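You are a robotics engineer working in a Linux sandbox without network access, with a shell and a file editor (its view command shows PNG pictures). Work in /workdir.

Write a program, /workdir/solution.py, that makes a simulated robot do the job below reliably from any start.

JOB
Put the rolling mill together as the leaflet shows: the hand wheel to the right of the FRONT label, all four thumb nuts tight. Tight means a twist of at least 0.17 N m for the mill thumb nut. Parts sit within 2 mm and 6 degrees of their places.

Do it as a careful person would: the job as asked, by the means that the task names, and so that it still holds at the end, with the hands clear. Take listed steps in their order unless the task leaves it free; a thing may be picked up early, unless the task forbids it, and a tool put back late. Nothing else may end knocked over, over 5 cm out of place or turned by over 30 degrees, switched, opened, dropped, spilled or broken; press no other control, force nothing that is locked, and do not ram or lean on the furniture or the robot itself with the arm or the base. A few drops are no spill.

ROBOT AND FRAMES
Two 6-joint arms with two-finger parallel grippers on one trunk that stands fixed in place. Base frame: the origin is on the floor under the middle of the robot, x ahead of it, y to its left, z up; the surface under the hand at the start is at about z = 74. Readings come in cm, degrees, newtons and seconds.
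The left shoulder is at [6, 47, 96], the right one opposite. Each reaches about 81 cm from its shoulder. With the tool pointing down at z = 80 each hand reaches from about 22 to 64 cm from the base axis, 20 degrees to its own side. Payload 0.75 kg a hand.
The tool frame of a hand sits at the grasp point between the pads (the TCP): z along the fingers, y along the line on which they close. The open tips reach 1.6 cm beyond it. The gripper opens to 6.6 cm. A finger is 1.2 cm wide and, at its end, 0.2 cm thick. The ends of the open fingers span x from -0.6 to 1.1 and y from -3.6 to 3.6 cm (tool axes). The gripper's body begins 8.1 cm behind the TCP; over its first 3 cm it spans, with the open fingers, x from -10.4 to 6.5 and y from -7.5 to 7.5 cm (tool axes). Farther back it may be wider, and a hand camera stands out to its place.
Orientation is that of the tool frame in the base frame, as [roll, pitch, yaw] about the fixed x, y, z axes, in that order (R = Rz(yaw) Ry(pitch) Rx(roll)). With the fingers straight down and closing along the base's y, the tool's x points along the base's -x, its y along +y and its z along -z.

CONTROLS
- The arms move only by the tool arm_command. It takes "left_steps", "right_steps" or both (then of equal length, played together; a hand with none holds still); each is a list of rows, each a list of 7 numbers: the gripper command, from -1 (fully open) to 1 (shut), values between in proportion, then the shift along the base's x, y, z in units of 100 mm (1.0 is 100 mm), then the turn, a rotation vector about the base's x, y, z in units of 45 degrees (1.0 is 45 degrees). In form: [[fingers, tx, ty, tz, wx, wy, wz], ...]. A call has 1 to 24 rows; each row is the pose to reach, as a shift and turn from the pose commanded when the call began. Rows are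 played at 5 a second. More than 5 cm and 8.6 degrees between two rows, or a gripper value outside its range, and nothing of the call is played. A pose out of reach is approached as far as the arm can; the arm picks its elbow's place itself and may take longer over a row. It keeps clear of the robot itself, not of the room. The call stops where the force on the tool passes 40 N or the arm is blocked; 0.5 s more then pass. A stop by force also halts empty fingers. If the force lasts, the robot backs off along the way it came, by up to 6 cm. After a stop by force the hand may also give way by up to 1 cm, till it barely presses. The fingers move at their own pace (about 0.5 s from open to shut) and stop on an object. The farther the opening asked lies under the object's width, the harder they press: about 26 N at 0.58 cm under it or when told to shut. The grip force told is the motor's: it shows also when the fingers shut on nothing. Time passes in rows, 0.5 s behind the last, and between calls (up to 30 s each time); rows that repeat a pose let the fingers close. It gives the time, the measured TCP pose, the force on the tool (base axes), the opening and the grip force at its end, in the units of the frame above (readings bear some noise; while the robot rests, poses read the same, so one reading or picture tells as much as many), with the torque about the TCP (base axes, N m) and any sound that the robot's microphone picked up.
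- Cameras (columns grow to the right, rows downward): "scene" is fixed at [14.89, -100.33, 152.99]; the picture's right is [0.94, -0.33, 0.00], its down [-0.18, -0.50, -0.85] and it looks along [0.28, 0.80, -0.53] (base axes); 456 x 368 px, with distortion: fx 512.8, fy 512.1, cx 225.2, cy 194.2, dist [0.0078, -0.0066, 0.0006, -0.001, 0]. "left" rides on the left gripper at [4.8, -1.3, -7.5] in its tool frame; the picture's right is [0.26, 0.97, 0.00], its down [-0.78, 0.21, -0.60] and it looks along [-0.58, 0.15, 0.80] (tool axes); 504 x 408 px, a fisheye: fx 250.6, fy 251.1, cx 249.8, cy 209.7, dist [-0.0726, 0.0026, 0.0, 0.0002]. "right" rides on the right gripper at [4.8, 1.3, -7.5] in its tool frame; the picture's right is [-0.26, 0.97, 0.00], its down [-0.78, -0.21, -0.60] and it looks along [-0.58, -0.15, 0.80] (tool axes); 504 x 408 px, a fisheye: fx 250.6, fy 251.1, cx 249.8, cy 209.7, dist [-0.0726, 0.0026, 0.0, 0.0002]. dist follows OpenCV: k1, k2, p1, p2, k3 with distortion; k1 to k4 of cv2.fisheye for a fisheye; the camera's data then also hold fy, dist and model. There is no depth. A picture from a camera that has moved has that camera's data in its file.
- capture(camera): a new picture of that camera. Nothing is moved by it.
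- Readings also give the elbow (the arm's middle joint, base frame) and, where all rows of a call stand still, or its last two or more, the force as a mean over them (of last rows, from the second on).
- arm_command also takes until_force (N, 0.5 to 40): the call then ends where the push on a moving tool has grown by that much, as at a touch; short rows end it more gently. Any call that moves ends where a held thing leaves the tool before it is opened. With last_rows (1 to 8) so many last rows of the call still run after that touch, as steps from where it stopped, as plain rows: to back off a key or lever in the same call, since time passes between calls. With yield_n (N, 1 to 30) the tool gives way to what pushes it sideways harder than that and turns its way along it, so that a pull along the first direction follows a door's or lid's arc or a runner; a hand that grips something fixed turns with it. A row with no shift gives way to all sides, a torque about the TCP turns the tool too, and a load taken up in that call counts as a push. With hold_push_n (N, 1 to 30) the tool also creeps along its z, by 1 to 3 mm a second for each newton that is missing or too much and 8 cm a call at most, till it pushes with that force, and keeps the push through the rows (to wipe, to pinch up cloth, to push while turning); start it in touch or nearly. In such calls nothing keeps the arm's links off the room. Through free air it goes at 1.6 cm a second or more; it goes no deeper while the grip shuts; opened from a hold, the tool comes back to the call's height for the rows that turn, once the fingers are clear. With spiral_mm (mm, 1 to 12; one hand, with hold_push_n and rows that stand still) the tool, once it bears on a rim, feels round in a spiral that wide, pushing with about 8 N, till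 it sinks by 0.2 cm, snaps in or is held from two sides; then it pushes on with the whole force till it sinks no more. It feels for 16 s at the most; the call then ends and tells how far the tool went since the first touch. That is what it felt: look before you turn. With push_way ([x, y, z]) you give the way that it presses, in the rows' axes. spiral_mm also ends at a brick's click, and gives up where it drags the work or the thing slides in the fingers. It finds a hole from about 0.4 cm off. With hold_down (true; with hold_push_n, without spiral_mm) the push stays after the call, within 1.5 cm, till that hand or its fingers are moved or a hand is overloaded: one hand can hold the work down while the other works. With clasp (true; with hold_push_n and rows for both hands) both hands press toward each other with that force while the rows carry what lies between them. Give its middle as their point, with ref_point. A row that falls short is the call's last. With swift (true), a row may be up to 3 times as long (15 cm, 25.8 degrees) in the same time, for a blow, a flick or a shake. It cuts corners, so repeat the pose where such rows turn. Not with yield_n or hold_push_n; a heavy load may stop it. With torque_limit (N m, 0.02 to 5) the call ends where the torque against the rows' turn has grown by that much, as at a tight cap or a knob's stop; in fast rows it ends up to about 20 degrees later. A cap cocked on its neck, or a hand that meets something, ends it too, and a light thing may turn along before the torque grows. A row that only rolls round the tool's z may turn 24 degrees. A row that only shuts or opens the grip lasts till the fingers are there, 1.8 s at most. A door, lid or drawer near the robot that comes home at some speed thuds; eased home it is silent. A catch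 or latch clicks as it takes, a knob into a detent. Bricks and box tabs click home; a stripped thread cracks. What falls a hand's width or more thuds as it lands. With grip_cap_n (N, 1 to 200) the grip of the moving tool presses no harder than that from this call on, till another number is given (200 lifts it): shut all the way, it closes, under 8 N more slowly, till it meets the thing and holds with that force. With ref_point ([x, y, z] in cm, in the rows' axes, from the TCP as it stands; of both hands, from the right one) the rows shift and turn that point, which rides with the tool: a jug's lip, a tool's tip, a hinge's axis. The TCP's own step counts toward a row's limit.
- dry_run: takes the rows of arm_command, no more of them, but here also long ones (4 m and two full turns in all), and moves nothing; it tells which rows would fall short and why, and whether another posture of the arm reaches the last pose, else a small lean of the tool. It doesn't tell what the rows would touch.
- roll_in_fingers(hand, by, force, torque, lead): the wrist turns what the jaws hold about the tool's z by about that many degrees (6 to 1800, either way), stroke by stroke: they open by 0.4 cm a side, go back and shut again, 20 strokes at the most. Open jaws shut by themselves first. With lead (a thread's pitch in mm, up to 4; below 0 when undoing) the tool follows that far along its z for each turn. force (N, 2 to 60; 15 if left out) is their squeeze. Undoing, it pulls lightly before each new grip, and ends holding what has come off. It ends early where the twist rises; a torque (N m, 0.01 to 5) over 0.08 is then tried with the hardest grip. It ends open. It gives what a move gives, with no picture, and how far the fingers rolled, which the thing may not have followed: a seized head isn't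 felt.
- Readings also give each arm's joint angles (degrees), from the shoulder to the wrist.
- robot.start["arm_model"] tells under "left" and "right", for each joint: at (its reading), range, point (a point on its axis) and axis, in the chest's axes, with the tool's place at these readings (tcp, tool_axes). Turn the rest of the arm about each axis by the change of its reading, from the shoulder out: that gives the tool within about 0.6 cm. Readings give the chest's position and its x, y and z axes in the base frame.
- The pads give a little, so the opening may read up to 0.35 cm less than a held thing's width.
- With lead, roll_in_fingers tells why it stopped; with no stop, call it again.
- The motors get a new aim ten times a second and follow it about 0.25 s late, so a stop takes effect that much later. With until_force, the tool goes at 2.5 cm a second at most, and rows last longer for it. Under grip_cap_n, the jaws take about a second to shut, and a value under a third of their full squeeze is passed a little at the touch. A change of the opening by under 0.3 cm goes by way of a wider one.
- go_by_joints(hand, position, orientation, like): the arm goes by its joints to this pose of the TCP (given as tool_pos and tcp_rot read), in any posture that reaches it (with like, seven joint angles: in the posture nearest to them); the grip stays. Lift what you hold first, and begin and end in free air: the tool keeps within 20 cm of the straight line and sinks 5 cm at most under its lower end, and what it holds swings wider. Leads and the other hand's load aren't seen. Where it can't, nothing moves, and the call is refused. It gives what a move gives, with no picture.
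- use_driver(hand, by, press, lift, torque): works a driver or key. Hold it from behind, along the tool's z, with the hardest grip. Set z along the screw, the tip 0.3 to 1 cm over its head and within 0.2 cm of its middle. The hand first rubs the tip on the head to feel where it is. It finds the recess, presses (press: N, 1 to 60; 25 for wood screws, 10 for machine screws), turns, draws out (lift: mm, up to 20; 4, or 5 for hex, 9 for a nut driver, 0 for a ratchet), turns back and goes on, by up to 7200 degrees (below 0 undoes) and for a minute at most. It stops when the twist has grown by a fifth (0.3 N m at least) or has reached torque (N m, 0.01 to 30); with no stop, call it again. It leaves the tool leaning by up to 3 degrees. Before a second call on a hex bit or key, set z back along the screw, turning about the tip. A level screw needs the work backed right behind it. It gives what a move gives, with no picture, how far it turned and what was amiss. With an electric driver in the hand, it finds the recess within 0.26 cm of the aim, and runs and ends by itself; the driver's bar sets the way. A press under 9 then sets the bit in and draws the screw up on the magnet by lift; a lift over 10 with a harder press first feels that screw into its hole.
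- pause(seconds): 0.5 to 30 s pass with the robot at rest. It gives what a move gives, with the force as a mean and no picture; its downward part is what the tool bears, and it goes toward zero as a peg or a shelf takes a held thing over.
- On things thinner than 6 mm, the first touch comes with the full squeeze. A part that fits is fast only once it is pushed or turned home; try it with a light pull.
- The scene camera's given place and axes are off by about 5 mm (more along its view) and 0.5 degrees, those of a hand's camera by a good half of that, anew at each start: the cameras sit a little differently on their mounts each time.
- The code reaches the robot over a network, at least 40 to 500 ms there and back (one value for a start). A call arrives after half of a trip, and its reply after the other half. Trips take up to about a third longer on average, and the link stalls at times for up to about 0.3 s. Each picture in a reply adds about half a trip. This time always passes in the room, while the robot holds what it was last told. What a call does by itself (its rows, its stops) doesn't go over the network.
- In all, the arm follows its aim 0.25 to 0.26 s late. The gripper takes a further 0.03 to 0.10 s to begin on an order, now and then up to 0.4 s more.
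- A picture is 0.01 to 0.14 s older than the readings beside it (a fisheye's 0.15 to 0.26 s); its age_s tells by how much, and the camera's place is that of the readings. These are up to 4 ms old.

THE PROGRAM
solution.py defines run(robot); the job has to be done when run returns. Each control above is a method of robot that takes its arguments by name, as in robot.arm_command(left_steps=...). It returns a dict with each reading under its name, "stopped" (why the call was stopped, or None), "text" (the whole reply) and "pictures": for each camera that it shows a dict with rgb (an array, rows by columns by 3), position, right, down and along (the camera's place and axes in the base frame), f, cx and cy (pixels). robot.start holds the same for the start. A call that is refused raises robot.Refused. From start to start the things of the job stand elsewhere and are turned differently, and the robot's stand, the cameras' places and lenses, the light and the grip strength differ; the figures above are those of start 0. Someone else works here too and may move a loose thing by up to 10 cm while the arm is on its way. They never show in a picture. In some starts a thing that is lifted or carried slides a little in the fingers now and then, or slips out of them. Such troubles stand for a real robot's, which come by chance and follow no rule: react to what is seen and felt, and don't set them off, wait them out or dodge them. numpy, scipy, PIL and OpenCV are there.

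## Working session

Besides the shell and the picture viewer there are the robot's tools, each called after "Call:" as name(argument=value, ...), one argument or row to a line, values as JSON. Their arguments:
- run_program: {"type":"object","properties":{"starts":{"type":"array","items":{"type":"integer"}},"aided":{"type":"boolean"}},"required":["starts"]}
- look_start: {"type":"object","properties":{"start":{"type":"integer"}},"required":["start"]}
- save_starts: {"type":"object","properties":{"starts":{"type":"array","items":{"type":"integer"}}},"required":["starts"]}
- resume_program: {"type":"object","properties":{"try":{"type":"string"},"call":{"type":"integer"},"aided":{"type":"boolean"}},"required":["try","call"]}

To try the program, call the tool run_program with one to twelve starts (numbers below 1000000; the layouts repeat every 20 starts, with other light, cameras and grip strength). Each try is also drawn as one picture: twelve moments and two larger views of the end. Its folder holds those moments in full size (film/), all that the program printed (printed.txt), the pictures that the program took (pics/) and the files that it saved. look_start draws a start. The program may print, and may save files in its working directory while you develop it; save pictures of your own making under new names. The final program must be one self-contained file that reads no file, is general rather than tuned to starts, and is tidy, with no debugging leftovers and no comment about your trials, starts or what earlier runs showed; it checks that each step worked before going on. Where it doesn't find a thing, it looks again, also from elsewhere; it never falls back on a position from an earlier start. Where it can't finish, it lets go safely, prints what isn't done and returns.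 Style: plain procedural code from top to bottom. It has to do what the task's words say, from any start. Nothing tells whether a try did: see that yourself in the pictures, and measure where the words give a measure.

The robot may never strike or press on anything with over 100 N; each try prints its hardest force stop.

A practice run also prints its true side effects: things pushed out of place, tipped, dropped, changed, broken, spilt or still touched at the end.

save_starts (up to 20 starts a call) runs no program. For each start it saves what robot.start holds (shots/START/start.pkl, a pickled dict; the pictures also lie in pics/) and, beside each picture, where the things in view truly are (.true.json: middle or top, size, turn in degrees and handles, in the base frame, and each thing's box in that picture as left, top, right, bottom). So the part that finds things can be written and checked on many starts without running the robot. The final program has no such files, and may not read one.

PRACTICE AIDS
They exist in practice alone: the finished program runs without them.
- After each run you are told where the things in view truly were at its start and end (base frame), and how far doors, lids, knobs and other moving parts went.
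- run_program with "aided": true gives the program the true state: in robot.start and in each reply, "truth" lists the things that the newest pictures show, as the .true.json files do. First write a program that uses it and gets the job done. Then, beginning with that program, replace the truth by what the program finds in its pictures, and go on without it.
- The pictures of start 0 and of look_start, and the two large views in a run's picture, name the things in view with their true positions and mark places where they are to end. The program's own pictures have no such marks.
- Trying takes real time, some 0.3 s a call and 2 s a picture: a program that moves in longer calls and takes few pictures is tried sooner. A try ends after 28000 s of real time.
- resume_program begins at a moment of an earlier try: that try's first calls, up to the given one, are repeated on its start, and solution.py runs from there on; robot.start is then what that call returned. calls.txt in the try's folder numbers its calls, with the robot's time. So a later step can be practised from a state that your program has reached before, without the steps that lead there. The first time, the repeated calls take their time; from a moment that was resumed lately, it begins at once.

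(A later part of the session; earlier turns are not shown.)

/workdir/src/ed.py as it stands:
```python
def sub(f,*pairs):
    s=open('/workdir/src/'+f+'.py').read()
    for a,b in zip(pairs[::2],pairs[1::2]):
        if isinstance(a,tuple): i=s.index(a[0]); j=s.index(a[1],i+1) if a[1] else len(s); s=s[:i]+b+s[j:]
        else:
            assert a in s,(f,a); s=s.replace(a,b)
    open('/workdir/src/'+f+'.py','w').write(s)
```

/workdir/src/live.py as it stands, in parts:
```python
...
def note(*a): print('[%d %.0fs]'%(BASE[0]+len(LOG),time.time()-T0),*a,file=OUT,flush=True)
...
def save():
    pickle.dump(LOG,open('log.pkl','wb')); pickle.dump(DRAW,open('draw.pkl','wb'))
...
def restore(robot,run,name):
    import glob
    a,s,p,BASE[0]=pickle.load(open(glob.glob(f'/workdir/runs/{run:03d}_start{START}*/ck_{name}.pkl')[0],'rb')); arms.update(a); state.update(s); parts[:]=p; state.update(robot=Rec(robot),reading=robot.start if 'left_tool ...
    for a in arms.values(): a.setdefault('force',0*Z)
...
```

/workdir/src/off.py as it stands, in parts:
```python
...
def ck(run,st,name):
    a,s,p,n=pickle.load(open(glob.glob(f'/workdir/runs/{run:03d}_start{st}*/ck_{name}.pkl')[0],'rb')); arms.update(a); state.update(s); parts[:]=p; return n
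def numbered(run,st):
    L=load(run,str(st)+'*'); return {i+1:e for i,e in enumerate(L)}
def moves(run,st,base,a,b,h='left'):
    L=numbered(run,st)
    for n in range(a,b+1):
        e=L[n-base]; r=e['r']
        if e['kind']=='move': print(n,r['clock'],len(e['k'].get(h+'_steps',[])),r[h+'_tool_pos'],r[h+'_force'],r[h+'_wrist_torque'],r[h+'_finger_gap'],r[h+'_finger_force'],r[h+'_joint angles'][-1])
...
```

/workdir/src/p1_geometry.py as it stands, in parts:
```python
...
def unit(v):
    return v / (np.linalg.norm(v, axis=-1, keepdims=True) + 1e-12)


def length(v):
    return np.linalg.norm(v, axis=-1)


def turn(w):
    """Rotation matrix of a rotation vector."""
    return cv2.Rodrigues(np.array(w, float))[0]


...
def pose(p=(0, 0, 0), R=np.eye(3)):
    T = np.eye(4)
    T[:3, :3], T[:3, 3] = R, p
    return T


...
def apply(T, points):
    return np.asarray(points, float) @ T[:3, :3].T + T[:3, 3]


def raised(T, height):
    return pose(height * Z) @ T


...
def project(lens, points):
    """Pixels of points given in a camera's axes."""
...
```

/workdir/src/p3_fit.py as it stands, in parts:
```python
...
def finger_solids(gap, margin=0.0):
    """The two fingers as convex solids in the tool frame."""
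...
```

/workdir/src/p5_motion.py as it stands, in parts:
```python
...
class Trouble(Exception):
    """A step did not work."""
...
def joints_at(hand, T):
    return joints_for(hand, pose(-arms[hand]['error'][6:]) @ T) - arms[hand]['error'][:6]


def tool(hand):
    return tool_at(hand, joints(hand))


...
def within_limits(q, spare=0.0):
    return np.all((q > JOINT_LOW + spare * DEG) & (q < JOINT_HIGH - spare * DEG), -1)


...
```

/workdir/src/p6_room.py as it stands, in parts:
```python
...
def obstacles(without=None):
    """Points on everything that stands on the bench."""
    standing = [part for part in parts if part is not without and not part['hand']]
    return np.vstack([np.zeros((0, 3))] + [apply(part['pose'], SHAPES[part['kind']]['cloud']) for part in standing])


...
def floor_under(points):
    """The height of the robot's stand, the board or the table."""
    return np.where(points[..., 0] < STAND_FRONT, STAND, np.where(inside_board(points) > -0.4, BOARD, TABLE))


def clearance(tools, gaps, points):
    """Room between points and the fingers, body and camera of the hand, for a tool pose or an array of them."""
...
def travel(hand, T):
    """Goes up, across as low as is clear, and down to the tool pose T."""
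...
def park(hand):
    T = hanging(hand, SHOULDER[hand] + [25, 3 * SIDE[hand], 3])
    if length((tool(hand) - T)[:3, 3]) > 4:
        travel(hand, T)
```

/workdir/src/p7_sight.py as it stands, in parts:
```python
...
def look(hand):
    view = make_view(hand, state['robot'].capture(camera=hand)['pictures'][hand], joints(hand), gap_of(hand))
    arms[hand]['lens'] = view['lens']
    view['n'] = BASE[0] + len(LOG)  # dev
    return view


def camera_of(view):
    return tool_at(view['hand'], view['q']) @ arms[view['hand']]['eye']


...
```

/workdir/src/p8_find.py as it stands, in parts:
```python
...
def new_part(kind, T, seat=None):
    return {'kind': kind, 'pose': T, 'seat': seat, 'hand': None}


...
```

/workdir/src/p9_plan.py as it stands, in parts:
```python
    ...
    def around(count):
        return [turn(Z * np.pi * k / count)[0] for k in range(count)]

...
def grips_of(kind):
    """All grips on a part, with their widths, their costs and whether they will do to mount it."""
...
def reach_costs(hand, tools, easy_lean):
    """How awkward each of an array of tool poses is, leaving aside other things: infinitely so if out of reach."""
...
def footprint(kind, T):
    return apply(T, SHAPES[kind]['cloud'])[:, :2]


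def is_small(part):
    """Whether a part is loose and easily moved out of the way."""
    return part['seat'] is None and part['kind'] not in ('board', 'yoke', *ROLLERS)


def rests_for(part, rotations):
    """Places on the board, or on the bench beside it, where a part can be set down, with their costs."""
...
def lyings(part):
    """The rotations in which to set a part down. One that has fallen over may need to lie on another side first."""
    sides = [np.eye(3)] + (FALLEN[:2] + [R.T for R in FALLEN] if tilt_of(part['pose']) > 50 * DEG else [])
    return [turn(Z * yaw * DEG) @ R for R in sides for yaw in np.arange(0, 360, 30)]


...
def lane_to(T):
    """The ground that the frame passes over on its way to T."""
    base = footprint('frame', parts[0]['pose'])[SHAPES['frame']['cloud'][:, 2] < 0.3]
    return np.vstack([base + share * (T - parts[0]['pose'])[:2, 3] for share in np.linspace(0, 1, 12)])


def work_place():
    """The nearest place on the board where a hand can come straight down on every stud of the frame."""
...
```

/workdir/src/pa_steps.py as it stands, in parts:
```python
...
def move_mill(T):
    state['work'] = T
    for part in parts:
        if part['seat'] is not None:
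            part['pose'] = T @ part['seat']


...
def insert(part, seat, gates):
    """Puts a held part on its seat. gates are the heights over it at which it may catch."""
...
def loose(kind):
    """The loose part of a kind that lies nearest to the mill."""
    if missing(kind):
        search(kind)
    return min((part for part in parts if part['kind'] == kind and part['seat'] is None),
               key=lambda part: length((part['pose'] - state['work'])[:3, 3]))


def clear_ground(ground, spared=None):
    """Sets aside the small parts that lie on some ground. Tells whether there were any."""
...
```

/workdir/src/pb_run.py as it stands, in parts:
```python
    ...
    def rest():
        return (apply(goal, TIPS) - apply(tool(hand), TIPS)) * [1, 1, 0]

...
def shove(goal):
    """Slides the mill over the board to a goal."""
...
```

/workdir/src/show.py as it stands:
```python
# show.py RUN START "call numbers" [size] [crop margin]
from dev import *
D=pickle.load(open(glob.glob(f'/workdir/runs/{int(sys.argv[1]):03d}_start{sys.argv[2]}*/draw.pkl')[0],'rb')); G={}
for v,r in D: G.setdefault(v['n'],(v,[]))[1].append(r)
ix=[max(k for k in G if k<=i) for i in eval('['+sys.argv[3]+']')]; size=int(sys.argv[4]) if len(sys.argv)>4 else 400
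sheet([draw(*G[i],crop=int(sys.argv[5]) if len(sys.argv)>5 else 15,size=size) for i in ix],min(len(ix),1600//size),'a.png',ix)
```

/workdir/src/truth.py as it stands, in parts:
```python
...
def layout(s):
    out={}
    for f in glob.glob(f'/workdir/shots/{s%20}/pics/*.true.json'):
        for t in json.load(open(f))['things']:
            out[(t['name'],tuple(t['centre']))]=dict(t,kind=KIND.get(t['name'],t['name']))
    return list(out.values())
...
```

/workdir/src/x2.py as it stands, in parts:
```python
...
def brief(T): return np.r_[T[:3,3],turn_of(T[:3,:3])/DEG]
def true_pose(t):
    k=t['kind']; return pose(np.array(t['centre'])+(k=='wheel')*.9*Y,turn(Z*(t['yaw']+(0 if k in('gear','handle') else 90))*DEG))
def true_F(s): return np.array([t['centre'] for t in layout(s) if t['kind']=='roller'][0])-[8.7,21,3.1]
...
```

```bash
cd /workdir && python - <<'E'
import sys; sys.path.insert(0,'src')
from ed import sub
sub('pb_run',"        costs = costs + 20 * abs(unit((goal - state['work'])[:3, 3]) @ unit(goal[:3, 3] - SHOULDER[hand]))\n","        costs = costs - 20 * abs(unit((goal - state['work'])[:3, 3]) @ unit(goal[:3, 3] - SHOULDER[hand]))\n",
'with which to slide the mill to a goal."""','with which to slide the mill to a goal. An arm is stiffest along its reach."""',
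"""        effort = np.clip(effort + 2 * (min(1.5, before @ way) - (before - rest()) @ way), 4, 30)
""","""        spare = 35 - length(state['reading'][hand + '_force'])
        effort = np.clip(effort + min(2 * (1.3 - (before - rest()) @ way), 0.4 * spare), 4, 32)
""",
"""    if length((state['work'] - goal)[:2, 3]) > 2:
        raise Trouble('the mill did not slide far enough')
""","",
("def fetch_mill","# ---------------------------------------------------------------- the job"),'''def bring_mill(goal, near_enough):
    if length((state['work'] - goal)[:2, 3]) > near_enough:
        shove(goal)
    if length((state['work'] - goal)[:2, 3]) > near_enough:
        raise Trouble('the mill did not slide far enough')


def fetch_mill():
    bring_mill(work_place(), 1.8)


def return_mill():
    bring_mill(state['home'], 3.5)


''')
E
./lg 25 44 435 498 | cut -c1-120 | head -20; cd src; python show.py 25 44 "426,432" 400 10; python - <<'E'
from off import *
L=numbered(25,44); ix=[n for n in range(436,446) if L[n]['kind']=='pic'][:2]; print(ix)
import cv2
a=cv2.imread('/workdir/v/a.png'); b=np.hstack([cv2.resize(L[n]['pic']['rgb'][...,::-1],(400,324)) for n in ix]); cv2.imwrite('/workdir/v/a.png',np.vstack([a,b]))
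E
```

```text
435 !! arm_command stopped in row 4 (right hand): the held thing left the tool; the commanded pose is now the measured o
435 TROUBLE the yoke slipped from the fingers
444 below yoke .17 [42.75 9.47 77.16 -6.45 9.87 -.54]
444 find yoke False .09 [45.97 2.91 75.06 -8.07 3.65 88.48]
444 find yoke False .11 [51.73 18.47 76.2 9.7 .06 92.82]
444 find gear False .18 [71.74 -8.3 77.47 -55.54 86.22 47.2]
444 find gear False .18 [69.74 -12.63 75.53 1.77 16.85 14.31]
444 find gear False .04 [46.42 1.61 75.57 .84 -5.48 13.39]
444 find gear False .21 [77.09 16.5 77.31 101.97 -1. -3.76]
444 find gear False .16 [48.43 8.9 77.19 -46.6 84.2 66.51]
481 find yoke False .09 [74.45 -10.61 76.3 8.85 -3.07 3.02]
481 find yoke False .08 [79.49 14.03 76.33 -.34 -4.62 108.77]
481 find gear False .31 [29.64 10.59 75.7 -.49 -15.31 4.83]
481 find gear False .1 [20.51 24.29 75.91 -2.65 1.01 -3.41]
481 find gear False .09 [20.17 12.94 77.2 -108.03 36.89 111.4]
481 find gear False .1 [19.33 -23.85 75.74 -.81 7.61 12.94]
481 find gear False .09 [20.3 -13.54 75.31 5.31 2.23 13.59]
486 find yoke True .09 [76.42 -12.86 75.81 .04 .54 120.12]
492 find yoke True .08 [76.24 13.39 75.76 -3.98 -2.35 74.95]
498 find gear True .42 [29.6 10.72 75.7 -.84 -14.75 5.03]
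[442, 444]
```

View /workdir/v/a.png

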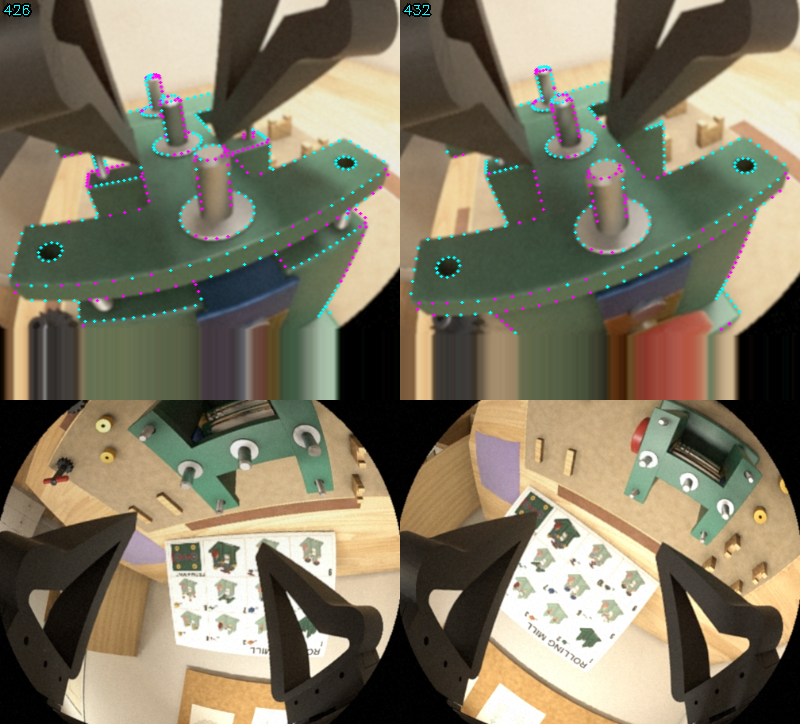

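```bash
cd /workdir/src && export OMP_NUM_THREADS=1 OPENBLAS_NUM_THREADS=1 && python - <<'E'
from off import *
for st,a,b in ((43,304,309),(44,161,165)):
    moves(25,st,0,a,b); print()
E
cd ..; ./lg 25 44 156 180 | cut -c1-130;  ./lg 25 43 298 322 | cut -c1-130; for s in 20 43 44 51; do echo $s; ./lg 25 $s 0 | grep " held" | tr -d '[]' | awk '{ if ($4>.2||$4<-.2||$6>.2||$6<-.2||$8>6||$8<-6) print }'; done
```

```text
304 488.8 1 [62.5, 23.7, 79.49] [11.8, -5.2, -0.2] [0.1, 0.1, -0.03] 4.49 0.1 -64.4
305 489.8 1 [62.49, 23.69, 79.48] [12.4, -5.7, -1.5] [0.14, 0.08, -0.01] 4.49 0.1 -64.4
306 490.8 1 [62.32, 23.61, 79.22] [13.1, -6.2, -1.5] [0.05, 0.1, 0.1] 4.49 0.1 -64.8
307 491.8 1 [62.31, 23.62, 79.52] [18.7, -8.1, -3.0] [0.02, 0.1, -0.06] 4.49 0.1 -64.7
308 493.2 2 [62.31, 23.67, 79.55] [9.0, -4.8, 0.0] [-0.13, -0.04, 0.08] 2.92 33.0 -64.3
309 494.7 3 [62.34, 23.78, 82.04] [8.1, -2.7, 0.9] [0.02, 0.14, 0.0] 0.0 25.4 -64.5

161 251.3 1 [63.45, 33.26, 76.94] [4.2, -0.7, -0.7] [-0.08, 0.08, 0.1] 4.49 0.0 8.8
162 252.4 2 [63.32, 33.17, 76.43] [-17.7, 4.6, 2.8] [0.01, -0.09, 0.11] 4.49 0.1 8.5
163 253.5 2 [63.47, 33.19, 76.77] [6.6, -2.4, -3.8] [-0.01, 0.16, -0.06] 4.49 0.1 9.0
164 254.8 2 [63.5, 33.16, 76.82] [10.6, -3.4, 0.3] [-0.08, 0.09, -0.04] 3.12 29.3 9.0
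165 256.1 3 [63.7, 33.03, 80.06] [0.9, -0.4, -5.3] [0.0, -0.11, 0.11] 0.0 23.4 9.0

156 mill .64 312 [.01 -.01 .01 -.02 -.05 .13]
156 SEATED .60 49 [.02 -.04 -.04] [-.01 .46 -.23] ([41.9, 7.9, 79.0], 91.0, 0)
156 CHECKPOINT 2 cpu 20 clock 241.0
156 plan bronze [63.51 32.81 75.21 17.42 17.49 85.85] cost 8.0 left [41.94 32.17 75.58 0. 0. 120.] lean 3 25 3.0 8
158 pick .76 [63.29 32.83 75.28 18.71 17.83 86.27] [.02 .23 -.01 1.03 -.46 .63]
165 TROUBLE the bronze slipped from the fingers
172 below bronze .68 [62.93 32.97 75.28 21.05 20.58 86.73]
172 find gear False .12 [74.51 15.4 76.06 .46 2.74 14.91]
172 find gear False .03 [59.45 24.39 75.51 .86 -1.29 11.19]
172 plan bronze [62.93 32.97 75.28 21.05 20.58 86.73] cost 8.3 left [41.94 32.17 75.58 0. 0. 120.] lean 3 30 3.0 9
174 pick .72 [63.06 33.04 75.32 21.62 20.84 86.68] [.07 -.09 .09 .53 -.18 .06]
180 held .64 [.02 -0. -.07 .29 1.28 -.28] 3.28
298 mill .59 274 [.02 .01 -.03 .06 -.01 .06]
298 SEATED .53 84 [.01 -.01 -.03] [-.06 1.06 -.1] ([40.0, 14.0, 81.3], -88.0, 0)
298 CHECKPOINT 6 cpu 26 clock 478.0
298 plan roller [62.76 23.97 77.81 -1.42 13.15 -.87] cost .2 left seat lean 11 0 3.0 2
300 pick .61 [62.65 24.07 77.97 -.68 13.43 -.26] [-.14 .1 .14 .66 .28 .69]
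309 !! arm_command stopped in row 3 (left hand): the held thing left the tool; the commanded pose is now the measured one []
309 TROUBLE the roller slipped from the fingers
316 below roller .57 [62.67 24.15 77.89 -1.53 18.29 -.59]
316 plan roller [62.67 24.15 77.89 -1.53 18.29 -.59] cost .2 left seat lean 12 0 3.0 2
318 pick .60 [62.72 24.16 77.94 -.73 18.12 -.43] [.03 .01 .06 .75 -.17 .28]
20
43
247 held .55 -.05 -.01 .22 -.1 -2.35 .06 2.46
309 !! arm_command stopped in row 3 (left hand): the held thing left the tool; the commanded pose is now the measured one 
44
139 held .58 -.01 -0. .27 -.43 1.3 0. 2.38
426 held .46 .46 -0. .4 .69 -.88 -.27 2.96
435 !! arm_command stopped in row 4 (right hand): the held thing left the tool; the commanded pose is now the measured one 
51
70 held .73 -.21 .02 .35 -.97 -7.22 .14 2.43
104 held .65 -.02 -0. -.25 .27 -1.04 .11 2.21
```

```bash
cd /workdir/src && export OMP_NUM_THREADS=1 OPENBLAS_NUM_THREADS=1 && cat > t21.py <<'E'
from off import *
dev.note=print
def why(part):
    grips,widths,own,exact=grips_of(part['kind']); T=part['pose']@grips; print(part['kind'],brief(part['pose']),len(T))
    for hand in SIDE:
        down=T[:,2,2]<-.45; q=joints_at(hand,T); lim=within_limits(q); ab=within_limits(joints_at(hand,raised(T,4)),-3)
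        c=HAND_CORNERS@T[:,:3,:3].swapaxes(1,2)+T[:,None,:3,3]; room=(c[...,2]-floor_under(c)); tip=room[:,:8].min(1); body=room[:,8:].min(1); cl=clearance(T,widths+PLAY,obstacles(part))
        m=down&lim; print(hand,'down',down.sum(),'lim',m.sum(),'above',(m&ab).sum(),'tip',(m&(tip>0)).sum(),'body',(m&(body>0)).sum(),'clear',(m&(cl>.05)).sum(),'all',(m&ab&(tip>0)&(body>0)&(cl>.05)).sum(), 'best tip',tip[m&ab&(body>0)&(cl>.05)].max(initial=-9))
ck(25,51,1); why(loose('bronze')); print([(t['centre'],t['tilt']) for t in layout(11) if t['kind']=='bronze'])
for s in (2,14):
    for h in SIDE: arms[h]=dict(error=np.zeros(9))
    state['home']=pose(true_F(s)); parts[:]=[new_part('frame',state['home'],pose()),new_part('board',state['home'])]+[new_part(t['kind'],true_pose(t)) for t in layout(s) if t['kind']!='frame']
    move_mill(work_place()); why(max((p for p in parts if p['kind']=='bronze'),key=lambda p:p['pose'][0,3])); print([(t['centre'],t['tilt']) for t in layout(s) if t['kind']=='bronze'])
E
python t21.py
```

```text
bronze [ 28.53  19.44  75.36 -30.56 -21.86  70.22] 1440
left down 454 lim 268 above 258 tip 134 body 72 clear 135 all 10 best tip 0.5175518487245228
right down 454 lim 15 above 15 tip 4 body 0 clear 3 all 0 best tip -9.0
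[([29.1, 19.6, 75.4], 35), ([34.6, 17.0, 75.6], 0)]
bronze [ 72.9  22.9  75.3   0.    0.  -79. ] 1440
left down 500 lim 11 above 11 tip 11 body 5 clear 0 all 0 best tip -9.0
right down 500 lim 0 above 0 tip 0 body 0 clear 0 all 0 best tip -9.0
[([46.0, 42.3, 74.8], 0), ([72.9, 22.9, 75.3], 22)]
bronze [67.8 10.  75.3  0.   0.  82. ] 1440
left down 500 lim 10 above 10 tip 10 body 5 clear 0 all 0 best tip -9.0
right down 500 lim 0 above 0 tip 0 body 0 clear 0 all 0 best tip -9.0
[([35.7, 25.8, 75.6], 0), ([67.8, 10.0, 75.3], 25)]
```

```bash
cd /workdir && cat > solution.py <<'E'
exec(open('/workdir/src/live.py').read())
def run(robot):
  try:
    restore(robot,25,0)
    park('right'); arms['left']['gap']=4.5
    travel('right',pose((40,-16,100),turn(X*62*DEG)@turn(Z*90*DEG)@turn(Y*np.pi)))
    for spin in (0,-90):
        travel('left',pose((40,6,91),turn(Z*spin*DEG)@turn(Y*np.pi)))
        v=look('right'); im=cv2.resize(v['rgb'],None,fx=2,fy=2)
        for s in HOUSINGS+[box((-4,4),(-3.5,3.5),(-22,-8.1))]:
            P=2*project(v['lens'],apply(inv(camera_of(v))@tool('left'),[a+t*(b-a) for a in s for b in s if (a!=b).sum()==1 for t in np.linspace(0,1,25)]))
            for p in P: cv2.circle(im,tuple(int(x) for x in p),1,(255,0,255) if s[0,0]!=-4 else (0,255,255),-1)
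        cv2.imwrite(f'/workdir/v/b{-spin}.png',im[...,::-1])
  except Exception: note(traceback.format_exc())
  finally: save()
E
```

```text
(no output)
```

Call:
resume_program(
  try="025_start43",
  call=56,
)

```text
start 43: the program ran to its end; ended at 100 s after 5 calls; force stops 0; side effects: none; picture: runs/029_start43/film.png
truly, at the start (base frame, cm): bronze bearing block middle [43.0, 37.7, 74.8], turned 54.0 degrees; bronze bearing block middle [44.9, 18.8, 75.6], turned 0.0 degrees; hand wheel roller middle [55.4, 23.1, 77.9], turned -90.0 degrees; double bearing block middle [34.6, 24.4, 76.0], turned 75.0 degrees; double bearing block middle [50.5, 41.6, 75.5], turned -24.0 degrees; plain roller middle [62.7, 24.0, 77.9], turned -90.0 degrees; blue bearing cap middle [35.4, -1.7, 76.0], turned -163.0 degrees; blue bearing cap middle [68.5, 20.4, 75.6], turned -28.0 degrees; mill yoke middle [62.9, -13.3, 77.1], turned 6.0 degrees; adjusting gear middle [33.7, -13.9, 75.5], turned -3.0 degrees; adjusting gear middle [50.2, -32.5, 75.0], turned -44.0 degrees; gap handle middle [46.8, -22.3, 77.2], turned 95.0 degrees; mill thumb nut middle [38.1, 14.1, 75.5], turned -27.0 degrees; mill thumb nut middle [39.4, 5.1, 75.5], turned -38.0 degrees; mill thumb nut middle [40.0, -2.6, 75.5], turned -90.0 degrees; mill thumb nut middle [40.0, -8.4, 75.5], turned -90.0 degrees
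truly, at the end (base frame, cm): bronze bearing block middle [43.0, 37.7, 74.8], turned 54.0 degrees; bronze bearing block middle [44.9, 18.8, 75.6], turned 0.0 degrees; hand wheel roller middle [55.4, 23.1, 77.9], turned -90.0 degrees; double bearing block middle [34.6, 24.4, 76.0], turned 75.0 degrees; double bearing block middle [50.5, 41.6, 75.5], turned -24.0 degrees; plain roller middle [62.7, 24.0, 77.9], turned -90.0 degrees; blue bearing cap middle [35.4, -1.7, 76.0], turned -163.0 degrees; blue bearing cap middle [68.5, 20.4, 75.6], turned -28.0 degrees; mill yoke middle [62.9, -13.3, 77.1], turned 6.0 degrees; adjusting gear middle [33.7, -13.9, 75.5], turned -3.0 degrees; adjusting gear middle [50.2, -32.5, 75.0], turned -44.0 degrees; gap handle middle [46.8, -22.3, 77.2], turned 95.0 degrees; mill thumb nut middle [38.1, 14.1, 75.5], turned -27.0 degrees; mill thumb nut middle [39.4, 5.1, 75.5], turned -38.0 degrees; mill thumb nut middle [40.0, -2.6, 75.5], turned -90.0 degrees; mill thumb nut middle [40.0, -8.4, 75.5], turned -90.0 degrees
```

```bash
cd /workdir && grep "CHECKPOINT 0" runs/025_start43/out.txt; cat runs/029*/out.txt | cut -c1-200; python -c "
import cv2,numpy as np
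a=np.hstack([cv2.imread(f'v/b{s}.png') for s in (0,90)]); a=(255*(a/255)**.6).astype(np.uint8); cv2.imwrite('v/a.png',cv2.resize(a,None,fx=.7,fy=.7,interpolation=cv2.INTER_AREA))"
```

```text
[56 68s] CHECKPOINT 0 cpu 14 clock 89.5
```

View /workdir/v/a.png

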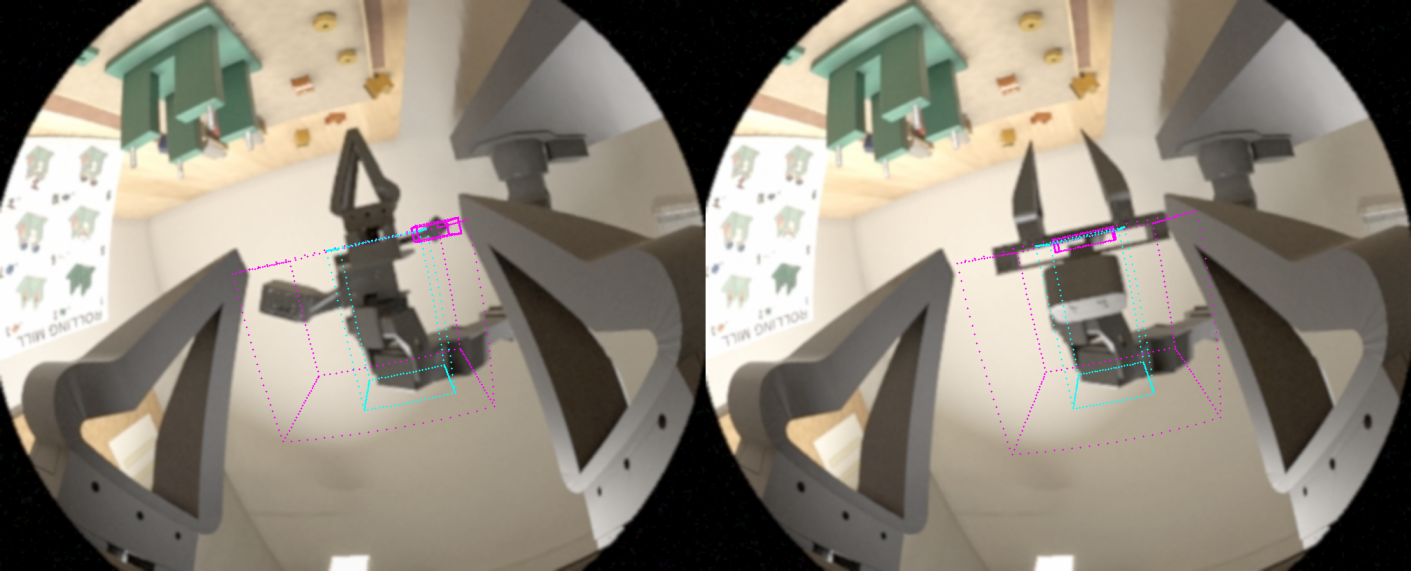

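```bash
cd /workdir && python - <<'E'
import sys; sys.path.insert(0,'src')
from ed import sub
sub('p6_room',("HOUSINGS =","\n\ndef nearest"),'''HOUSINGS = [box((-2.6, 2.6), (-7.5, 7.5), (-11, -7.6)), box((-3.6, 3.6), (-4, 4), (-22, -8.1)),
            box((-10.4, 0), (-3.2, 3.2), (-14.5, -9.3)), box((2, 6.8), (-3, 3), (-9.5, -7.7))]
HAND_CORNERS = np.vstack([blade[:4] for blade in finger_solids(3.5)[:2]] + HOUSINGS)
''',"def clearance(",'''def headroom(tools):
    """How far the hand is above what is under it, for a tool pose or an array of them."""
    corners = HAND_CORNERS @ tools[..., :3, :3].swapaxes(-1, -2) + tools[..., None, :3, 3]
    return (corners[..., 2] - floor_under(corners)).min(-1)


def clearance(''')
sub('p9_plan',("HAND_CORNERS =","\n\ndef pinches"),"",
"""        corners = HAND_CORNERS @ T[:, :3, :3].swapaxes(1, 2) + T[:, None, :3, 3]
        room = (corners[..., 2] - floor_under(corners)).min(1)
""","        room = headroom(T)\n",
"""        return [(-0.7 * (kind == 'wheel') * Y, turn(a * DEG * Y) @ X, 3.0, 0, True) for a in range(-30, 31, 6)]
    return {'yoke': [(-1.1 * Z, X, 3.0, 0, True)] + [(0.2 * Z, axis, 0.7, 5, False) for axis in around(6)],
            'nut': [(-0.1 * Z, axis, 2.35, 0, True) for axis in around(8)],
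            'gear': [(0.35 * Z,""","""        return [(R @ (0, -0.7 * (kind == 'wheel'), -0.5), R @ X, 3.0, 0, True) for R in (turn(a * DEG * Y) for a in range(-30, 31, 6))]
    return {'yoke': [(-1.7 * Z, X, 3.0, 0, True), (-1.12 * Z, X, 3.0, 1, True)]
            + [(0 * Z, axis, 0.7, 5, False) for axis in around(6)],
            'nut': [(-0.25 * Z, axis, 2.35, 0, True) for axis in around(8)],
            'gear': [(0.2 * Z,""",
"""def plan(part, seats, aside=False):""","def plan(part, seats, mill, aside=False):",
"With aside, the part is only to be set down out of the frame's lane.","mill is where the mill will stand by then. With aside, the part is only to be set down out of the way.",
"""np.vstack([points, apply(state['work'], SHAPES['frame']['cloud'])]) if aside""","np.vstack([points, mill_before(kind, mill)]) if aside",
"[state['work'] @ seat for seat in seats]","[mill @ seat for seat in seats]",
"rests_for(part, lyings(part))","rests_for(part, lyings(part), mill)","def rests_for(part, rotations):","def rests_for(part, rotations, mill):",
"length(spots - state['work'][:3, 3]))","length(spots - mill[:3, 3]))",
"def plan(part",'''def mill_before(kind, T):
    """Points on the mill at T as it is just before the last part of a kind goes in."""
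    last = max(k for k, step in enumerate(STEPS) if step[0] == kind)
    built = [('frame', pose())] + [(step[0], step[1][0]) for step in STEPS[:last]]
    return np.vstack([apply(T @ seat, SHAPES[name]['cloud']) for name, seat in built])


def hemmed_in(part, mill):
    """Whether the mill, standing there, would make a part much harder to pick up."""
    grips, widths, own, _ = grips_of(part['kind'])
    costs = np.minimum(*(reach_costs(hand, part['pose'] @ grips, 35) for hand in SIDE)) + own
    good = np.flatnonzero(costs < costs.min() + 2)
    room = clearance(part['pose'] @ grips[good], widths[good] + PLAY, mill_before(part['kind'], mill)) if len(good) else 1
    return np.mean(room > 0.8) < 0.4


def plan(part''')
sub('pa_steps',("def clear_ground(","    for part in in_the_way:"),'''def clear_ground(ground, mill, spared=None):
    """Sets aside the small parts that lie on some ground or too near the mill's next place. Tells whether there were any."""
    state['lane'] = ground
    in_the_way = [part for part in parts if is_small(part) and part is not spared
                  and (cKDTree(ground).query(footprint(part['kind'], part['pose']))[0].min() < 1.1
                       or mill is not state['work'] and hemmed_in(part, mill))]
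''',"plan(part, seats, aside=True)","plan(part, seats, mill, aside=True)","= plan(part, seats)\n","= plan(part, seats, state['work'])\n","clear_ground(footprint(kind, goal), part)","clear_ground(footprint(kind, goal), state['work'], part)")
sub('pb_run',"clear_ground(lane_to(goal))","clear_ground(lane_to(goal), goal)")
sub('t16',"W=state['work']=work_place()","state['work']=state['home']; W=work_place()","clear_ground(lane_to(W))","clear_ground(lane_to(W),W)","dev.brief=brief","dev.brief=brief; state['last seen']={}")
E
cd src; export OMP_NUM_THREADS=1 OPENBLAS_NUM_THREADS=1; python t16.py "range(0,20,2)" > /tmp/a.txt & python t16.py "range(1,20,2)" > /tmp/b.txt; wait; cat /tmp/a.txt /tmp/b.txt
```

```text
0 [40. 10.] 4| brL(7.5) caL(8.8) yoR!(40) geR!(35) 16
2 [45. 15.] 4| FAIL yoR!(55) geR(5.8) geR(6.1) haR(5.3) 11
4 [42. 12.] 3| brL(8.1) caL!(35) yoR!(40) haR(4.8) 13
6 [40. 10.] 5| caL!(30) yoR!(30) geL!(30) haR!(30) 9
8 [40. 10.] 5| yoR(27.6) yoL(15.1) geR(6.5) 9
10 [40. 10.] 4| yoR!(30) geR!(35) haR!(30) 13
12 [42. 12.] 4| brL(9.9) caL!(30) haL(5.9) nuL(5.1) yoR(14.1) geR(5.5) 15
14 [40. 10.] 4| FAIL yoR!(30) geR(6.1) haR!(30) 9
16 [40. 10.] 6| brL(9.2) yoR(28.3) yoL(15.4) geR(5.7) haR!(30) 14
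18 [38.  8.] 5| doL(10.2) yoR(25.9) yoL(14.3) geR!(30) 26
1 [40. 10.] 7| doL(15.3) yoR!(30) geR(5.9) haR!(30) 32
3 [40. 10.] 6| caL(11.2) yoR!(35) geR!(35) haR!(30) 13
5 [42. 12.] 4| doL(7.5) caL(7.9) caL(8.4) yoR!(40) geR!(30) geR(5.6) haR(4.8) 17
7 [40. 10.] 4| brL(9.7) yoR(28.1) yoL(14.4) nuL!(30) geR(6.4) haR!(30) 11
9 [40. 10.] 4| brL(11.2) brL(7.6) doL(9.3) yoR!(30) geR(6.5) haR!(30) 13Traceback (most recent call last):
  File "/workdir/src/t16.py", line 22, in <module>
    try: mount(*st)
         ~~~~~^^^^^
  File "/workdir/src/pa_steps.py", line 253, in mount
    part = loose(kind)
  File "/workdir/src/pa_steps.py", line 232, in loose
    search(kind)
    ~~~~~~^^^^^^
  File "/workdir/src/p8_find.py", line 282, in search
    views = look_round(-20)
  File "/workdir/src/p8_find.py", line 225, in look_round
    park(OTHER[hand])
    ~~~~^^^^^^^^^^^^^
  File "/workdir/src/p6_room.py", line 78, in park
    if length((tool(hand) - T)[:3, 3]) > 4:
               ~~~~^^^^^^
  File "/workdir/src/p5_motion.py", line 38, in tool
    return tool_at(hand, joints(hand))
                         ~~~~~~^^^^^^
  File "/workdir/src/p5_motion.py", line 26, in joints
    return joints_for(hand, read_pose(hand))
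                            ~~~~~~~~~^^^^^^
  File "/workdir/src/p5_motion.py", line 21, in read_pose
    reading = state['reading']
              ~~~~~^^^^^^^^^^^
KeyError: 'reading'
```

```bash
cd /workdir/src; export OMP_NUM_THREADS=1 OPENBLAS_NUM_THREADS=1; python - <<'E'
from truth import layout
print([len([t for t in layout(s) if t['kind']!='frame']) for s in range(20)])
for s in (2,14): print([(t['kind'],t['centre'],t['yaw'],t['tilt']) for t in layout(s) if t['centre'][0]>58 or t['kind']=='yoke'])
E
python t21.py | tail -8; python -c "
import cv2,numpy as np
cv2.imwrite('../v/a.png',np.hstack([cv2.resize(cv2.imread(f'../shots/{s}/pics/000_scene.png')[110:350,100:400],None,fx=2,fy=2,interpolation=cv2.INTER_CUBIC) for s in (2,14)]))"
```

```text
[16, 16, 16, 16, 16, 16, 16, 16, 16, 16, 16, 15, 16, 16, 16, 16, 16, 16, 16, 16]
[('bronze', [72.9, 22.9, 75.3], -169.0, 22), ('wheel', [60.4, 28.1, 77.9], -90.0, 11), ('roller', [67.7, 29.0, 77.9], -90.0, 11), ('cap', [62.1, 42.7, 75.2], -52.0, 0), ('yoke', [65.8, -21.4, 76.5], -34.0, 9)]
[('bronze', [67.8, 10.0, 75.3], -8.0, 25), ('roller', [62.7, 24.0, 77.9], -90.0, 11), ('yoke', [59.5, -17.0, 77.1], -90.0, 0)]
bronze [ 72.9  22.9  75.3   0.    0.  -79. ] 1440
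left down 500 lim 11 above 11 tip 11 body 9 clear 0 all 0 best tip -9.0
right down 500 lim 0 above 0 tip 0 body 0 clear 0 all 0 best tip -9.0
[([46.0, 42.3, 74.8], 0), ([72.9, 22.9, 75.3], 22)]
bronze [67.8 10.  75.3  0.   0.  82. ] 1440
left down 500 lim 10 above 10 tip 10 body 6 clear 3 all 2 best tip 0.8326990174723079
right down 500 lim 0 above 0 tip 0 body 0 clear 0 all 0 best tip -9.0
[([35.7, 25.8, 75.6], 0), ([67.8, 10.0, 75.3], 25)]
```

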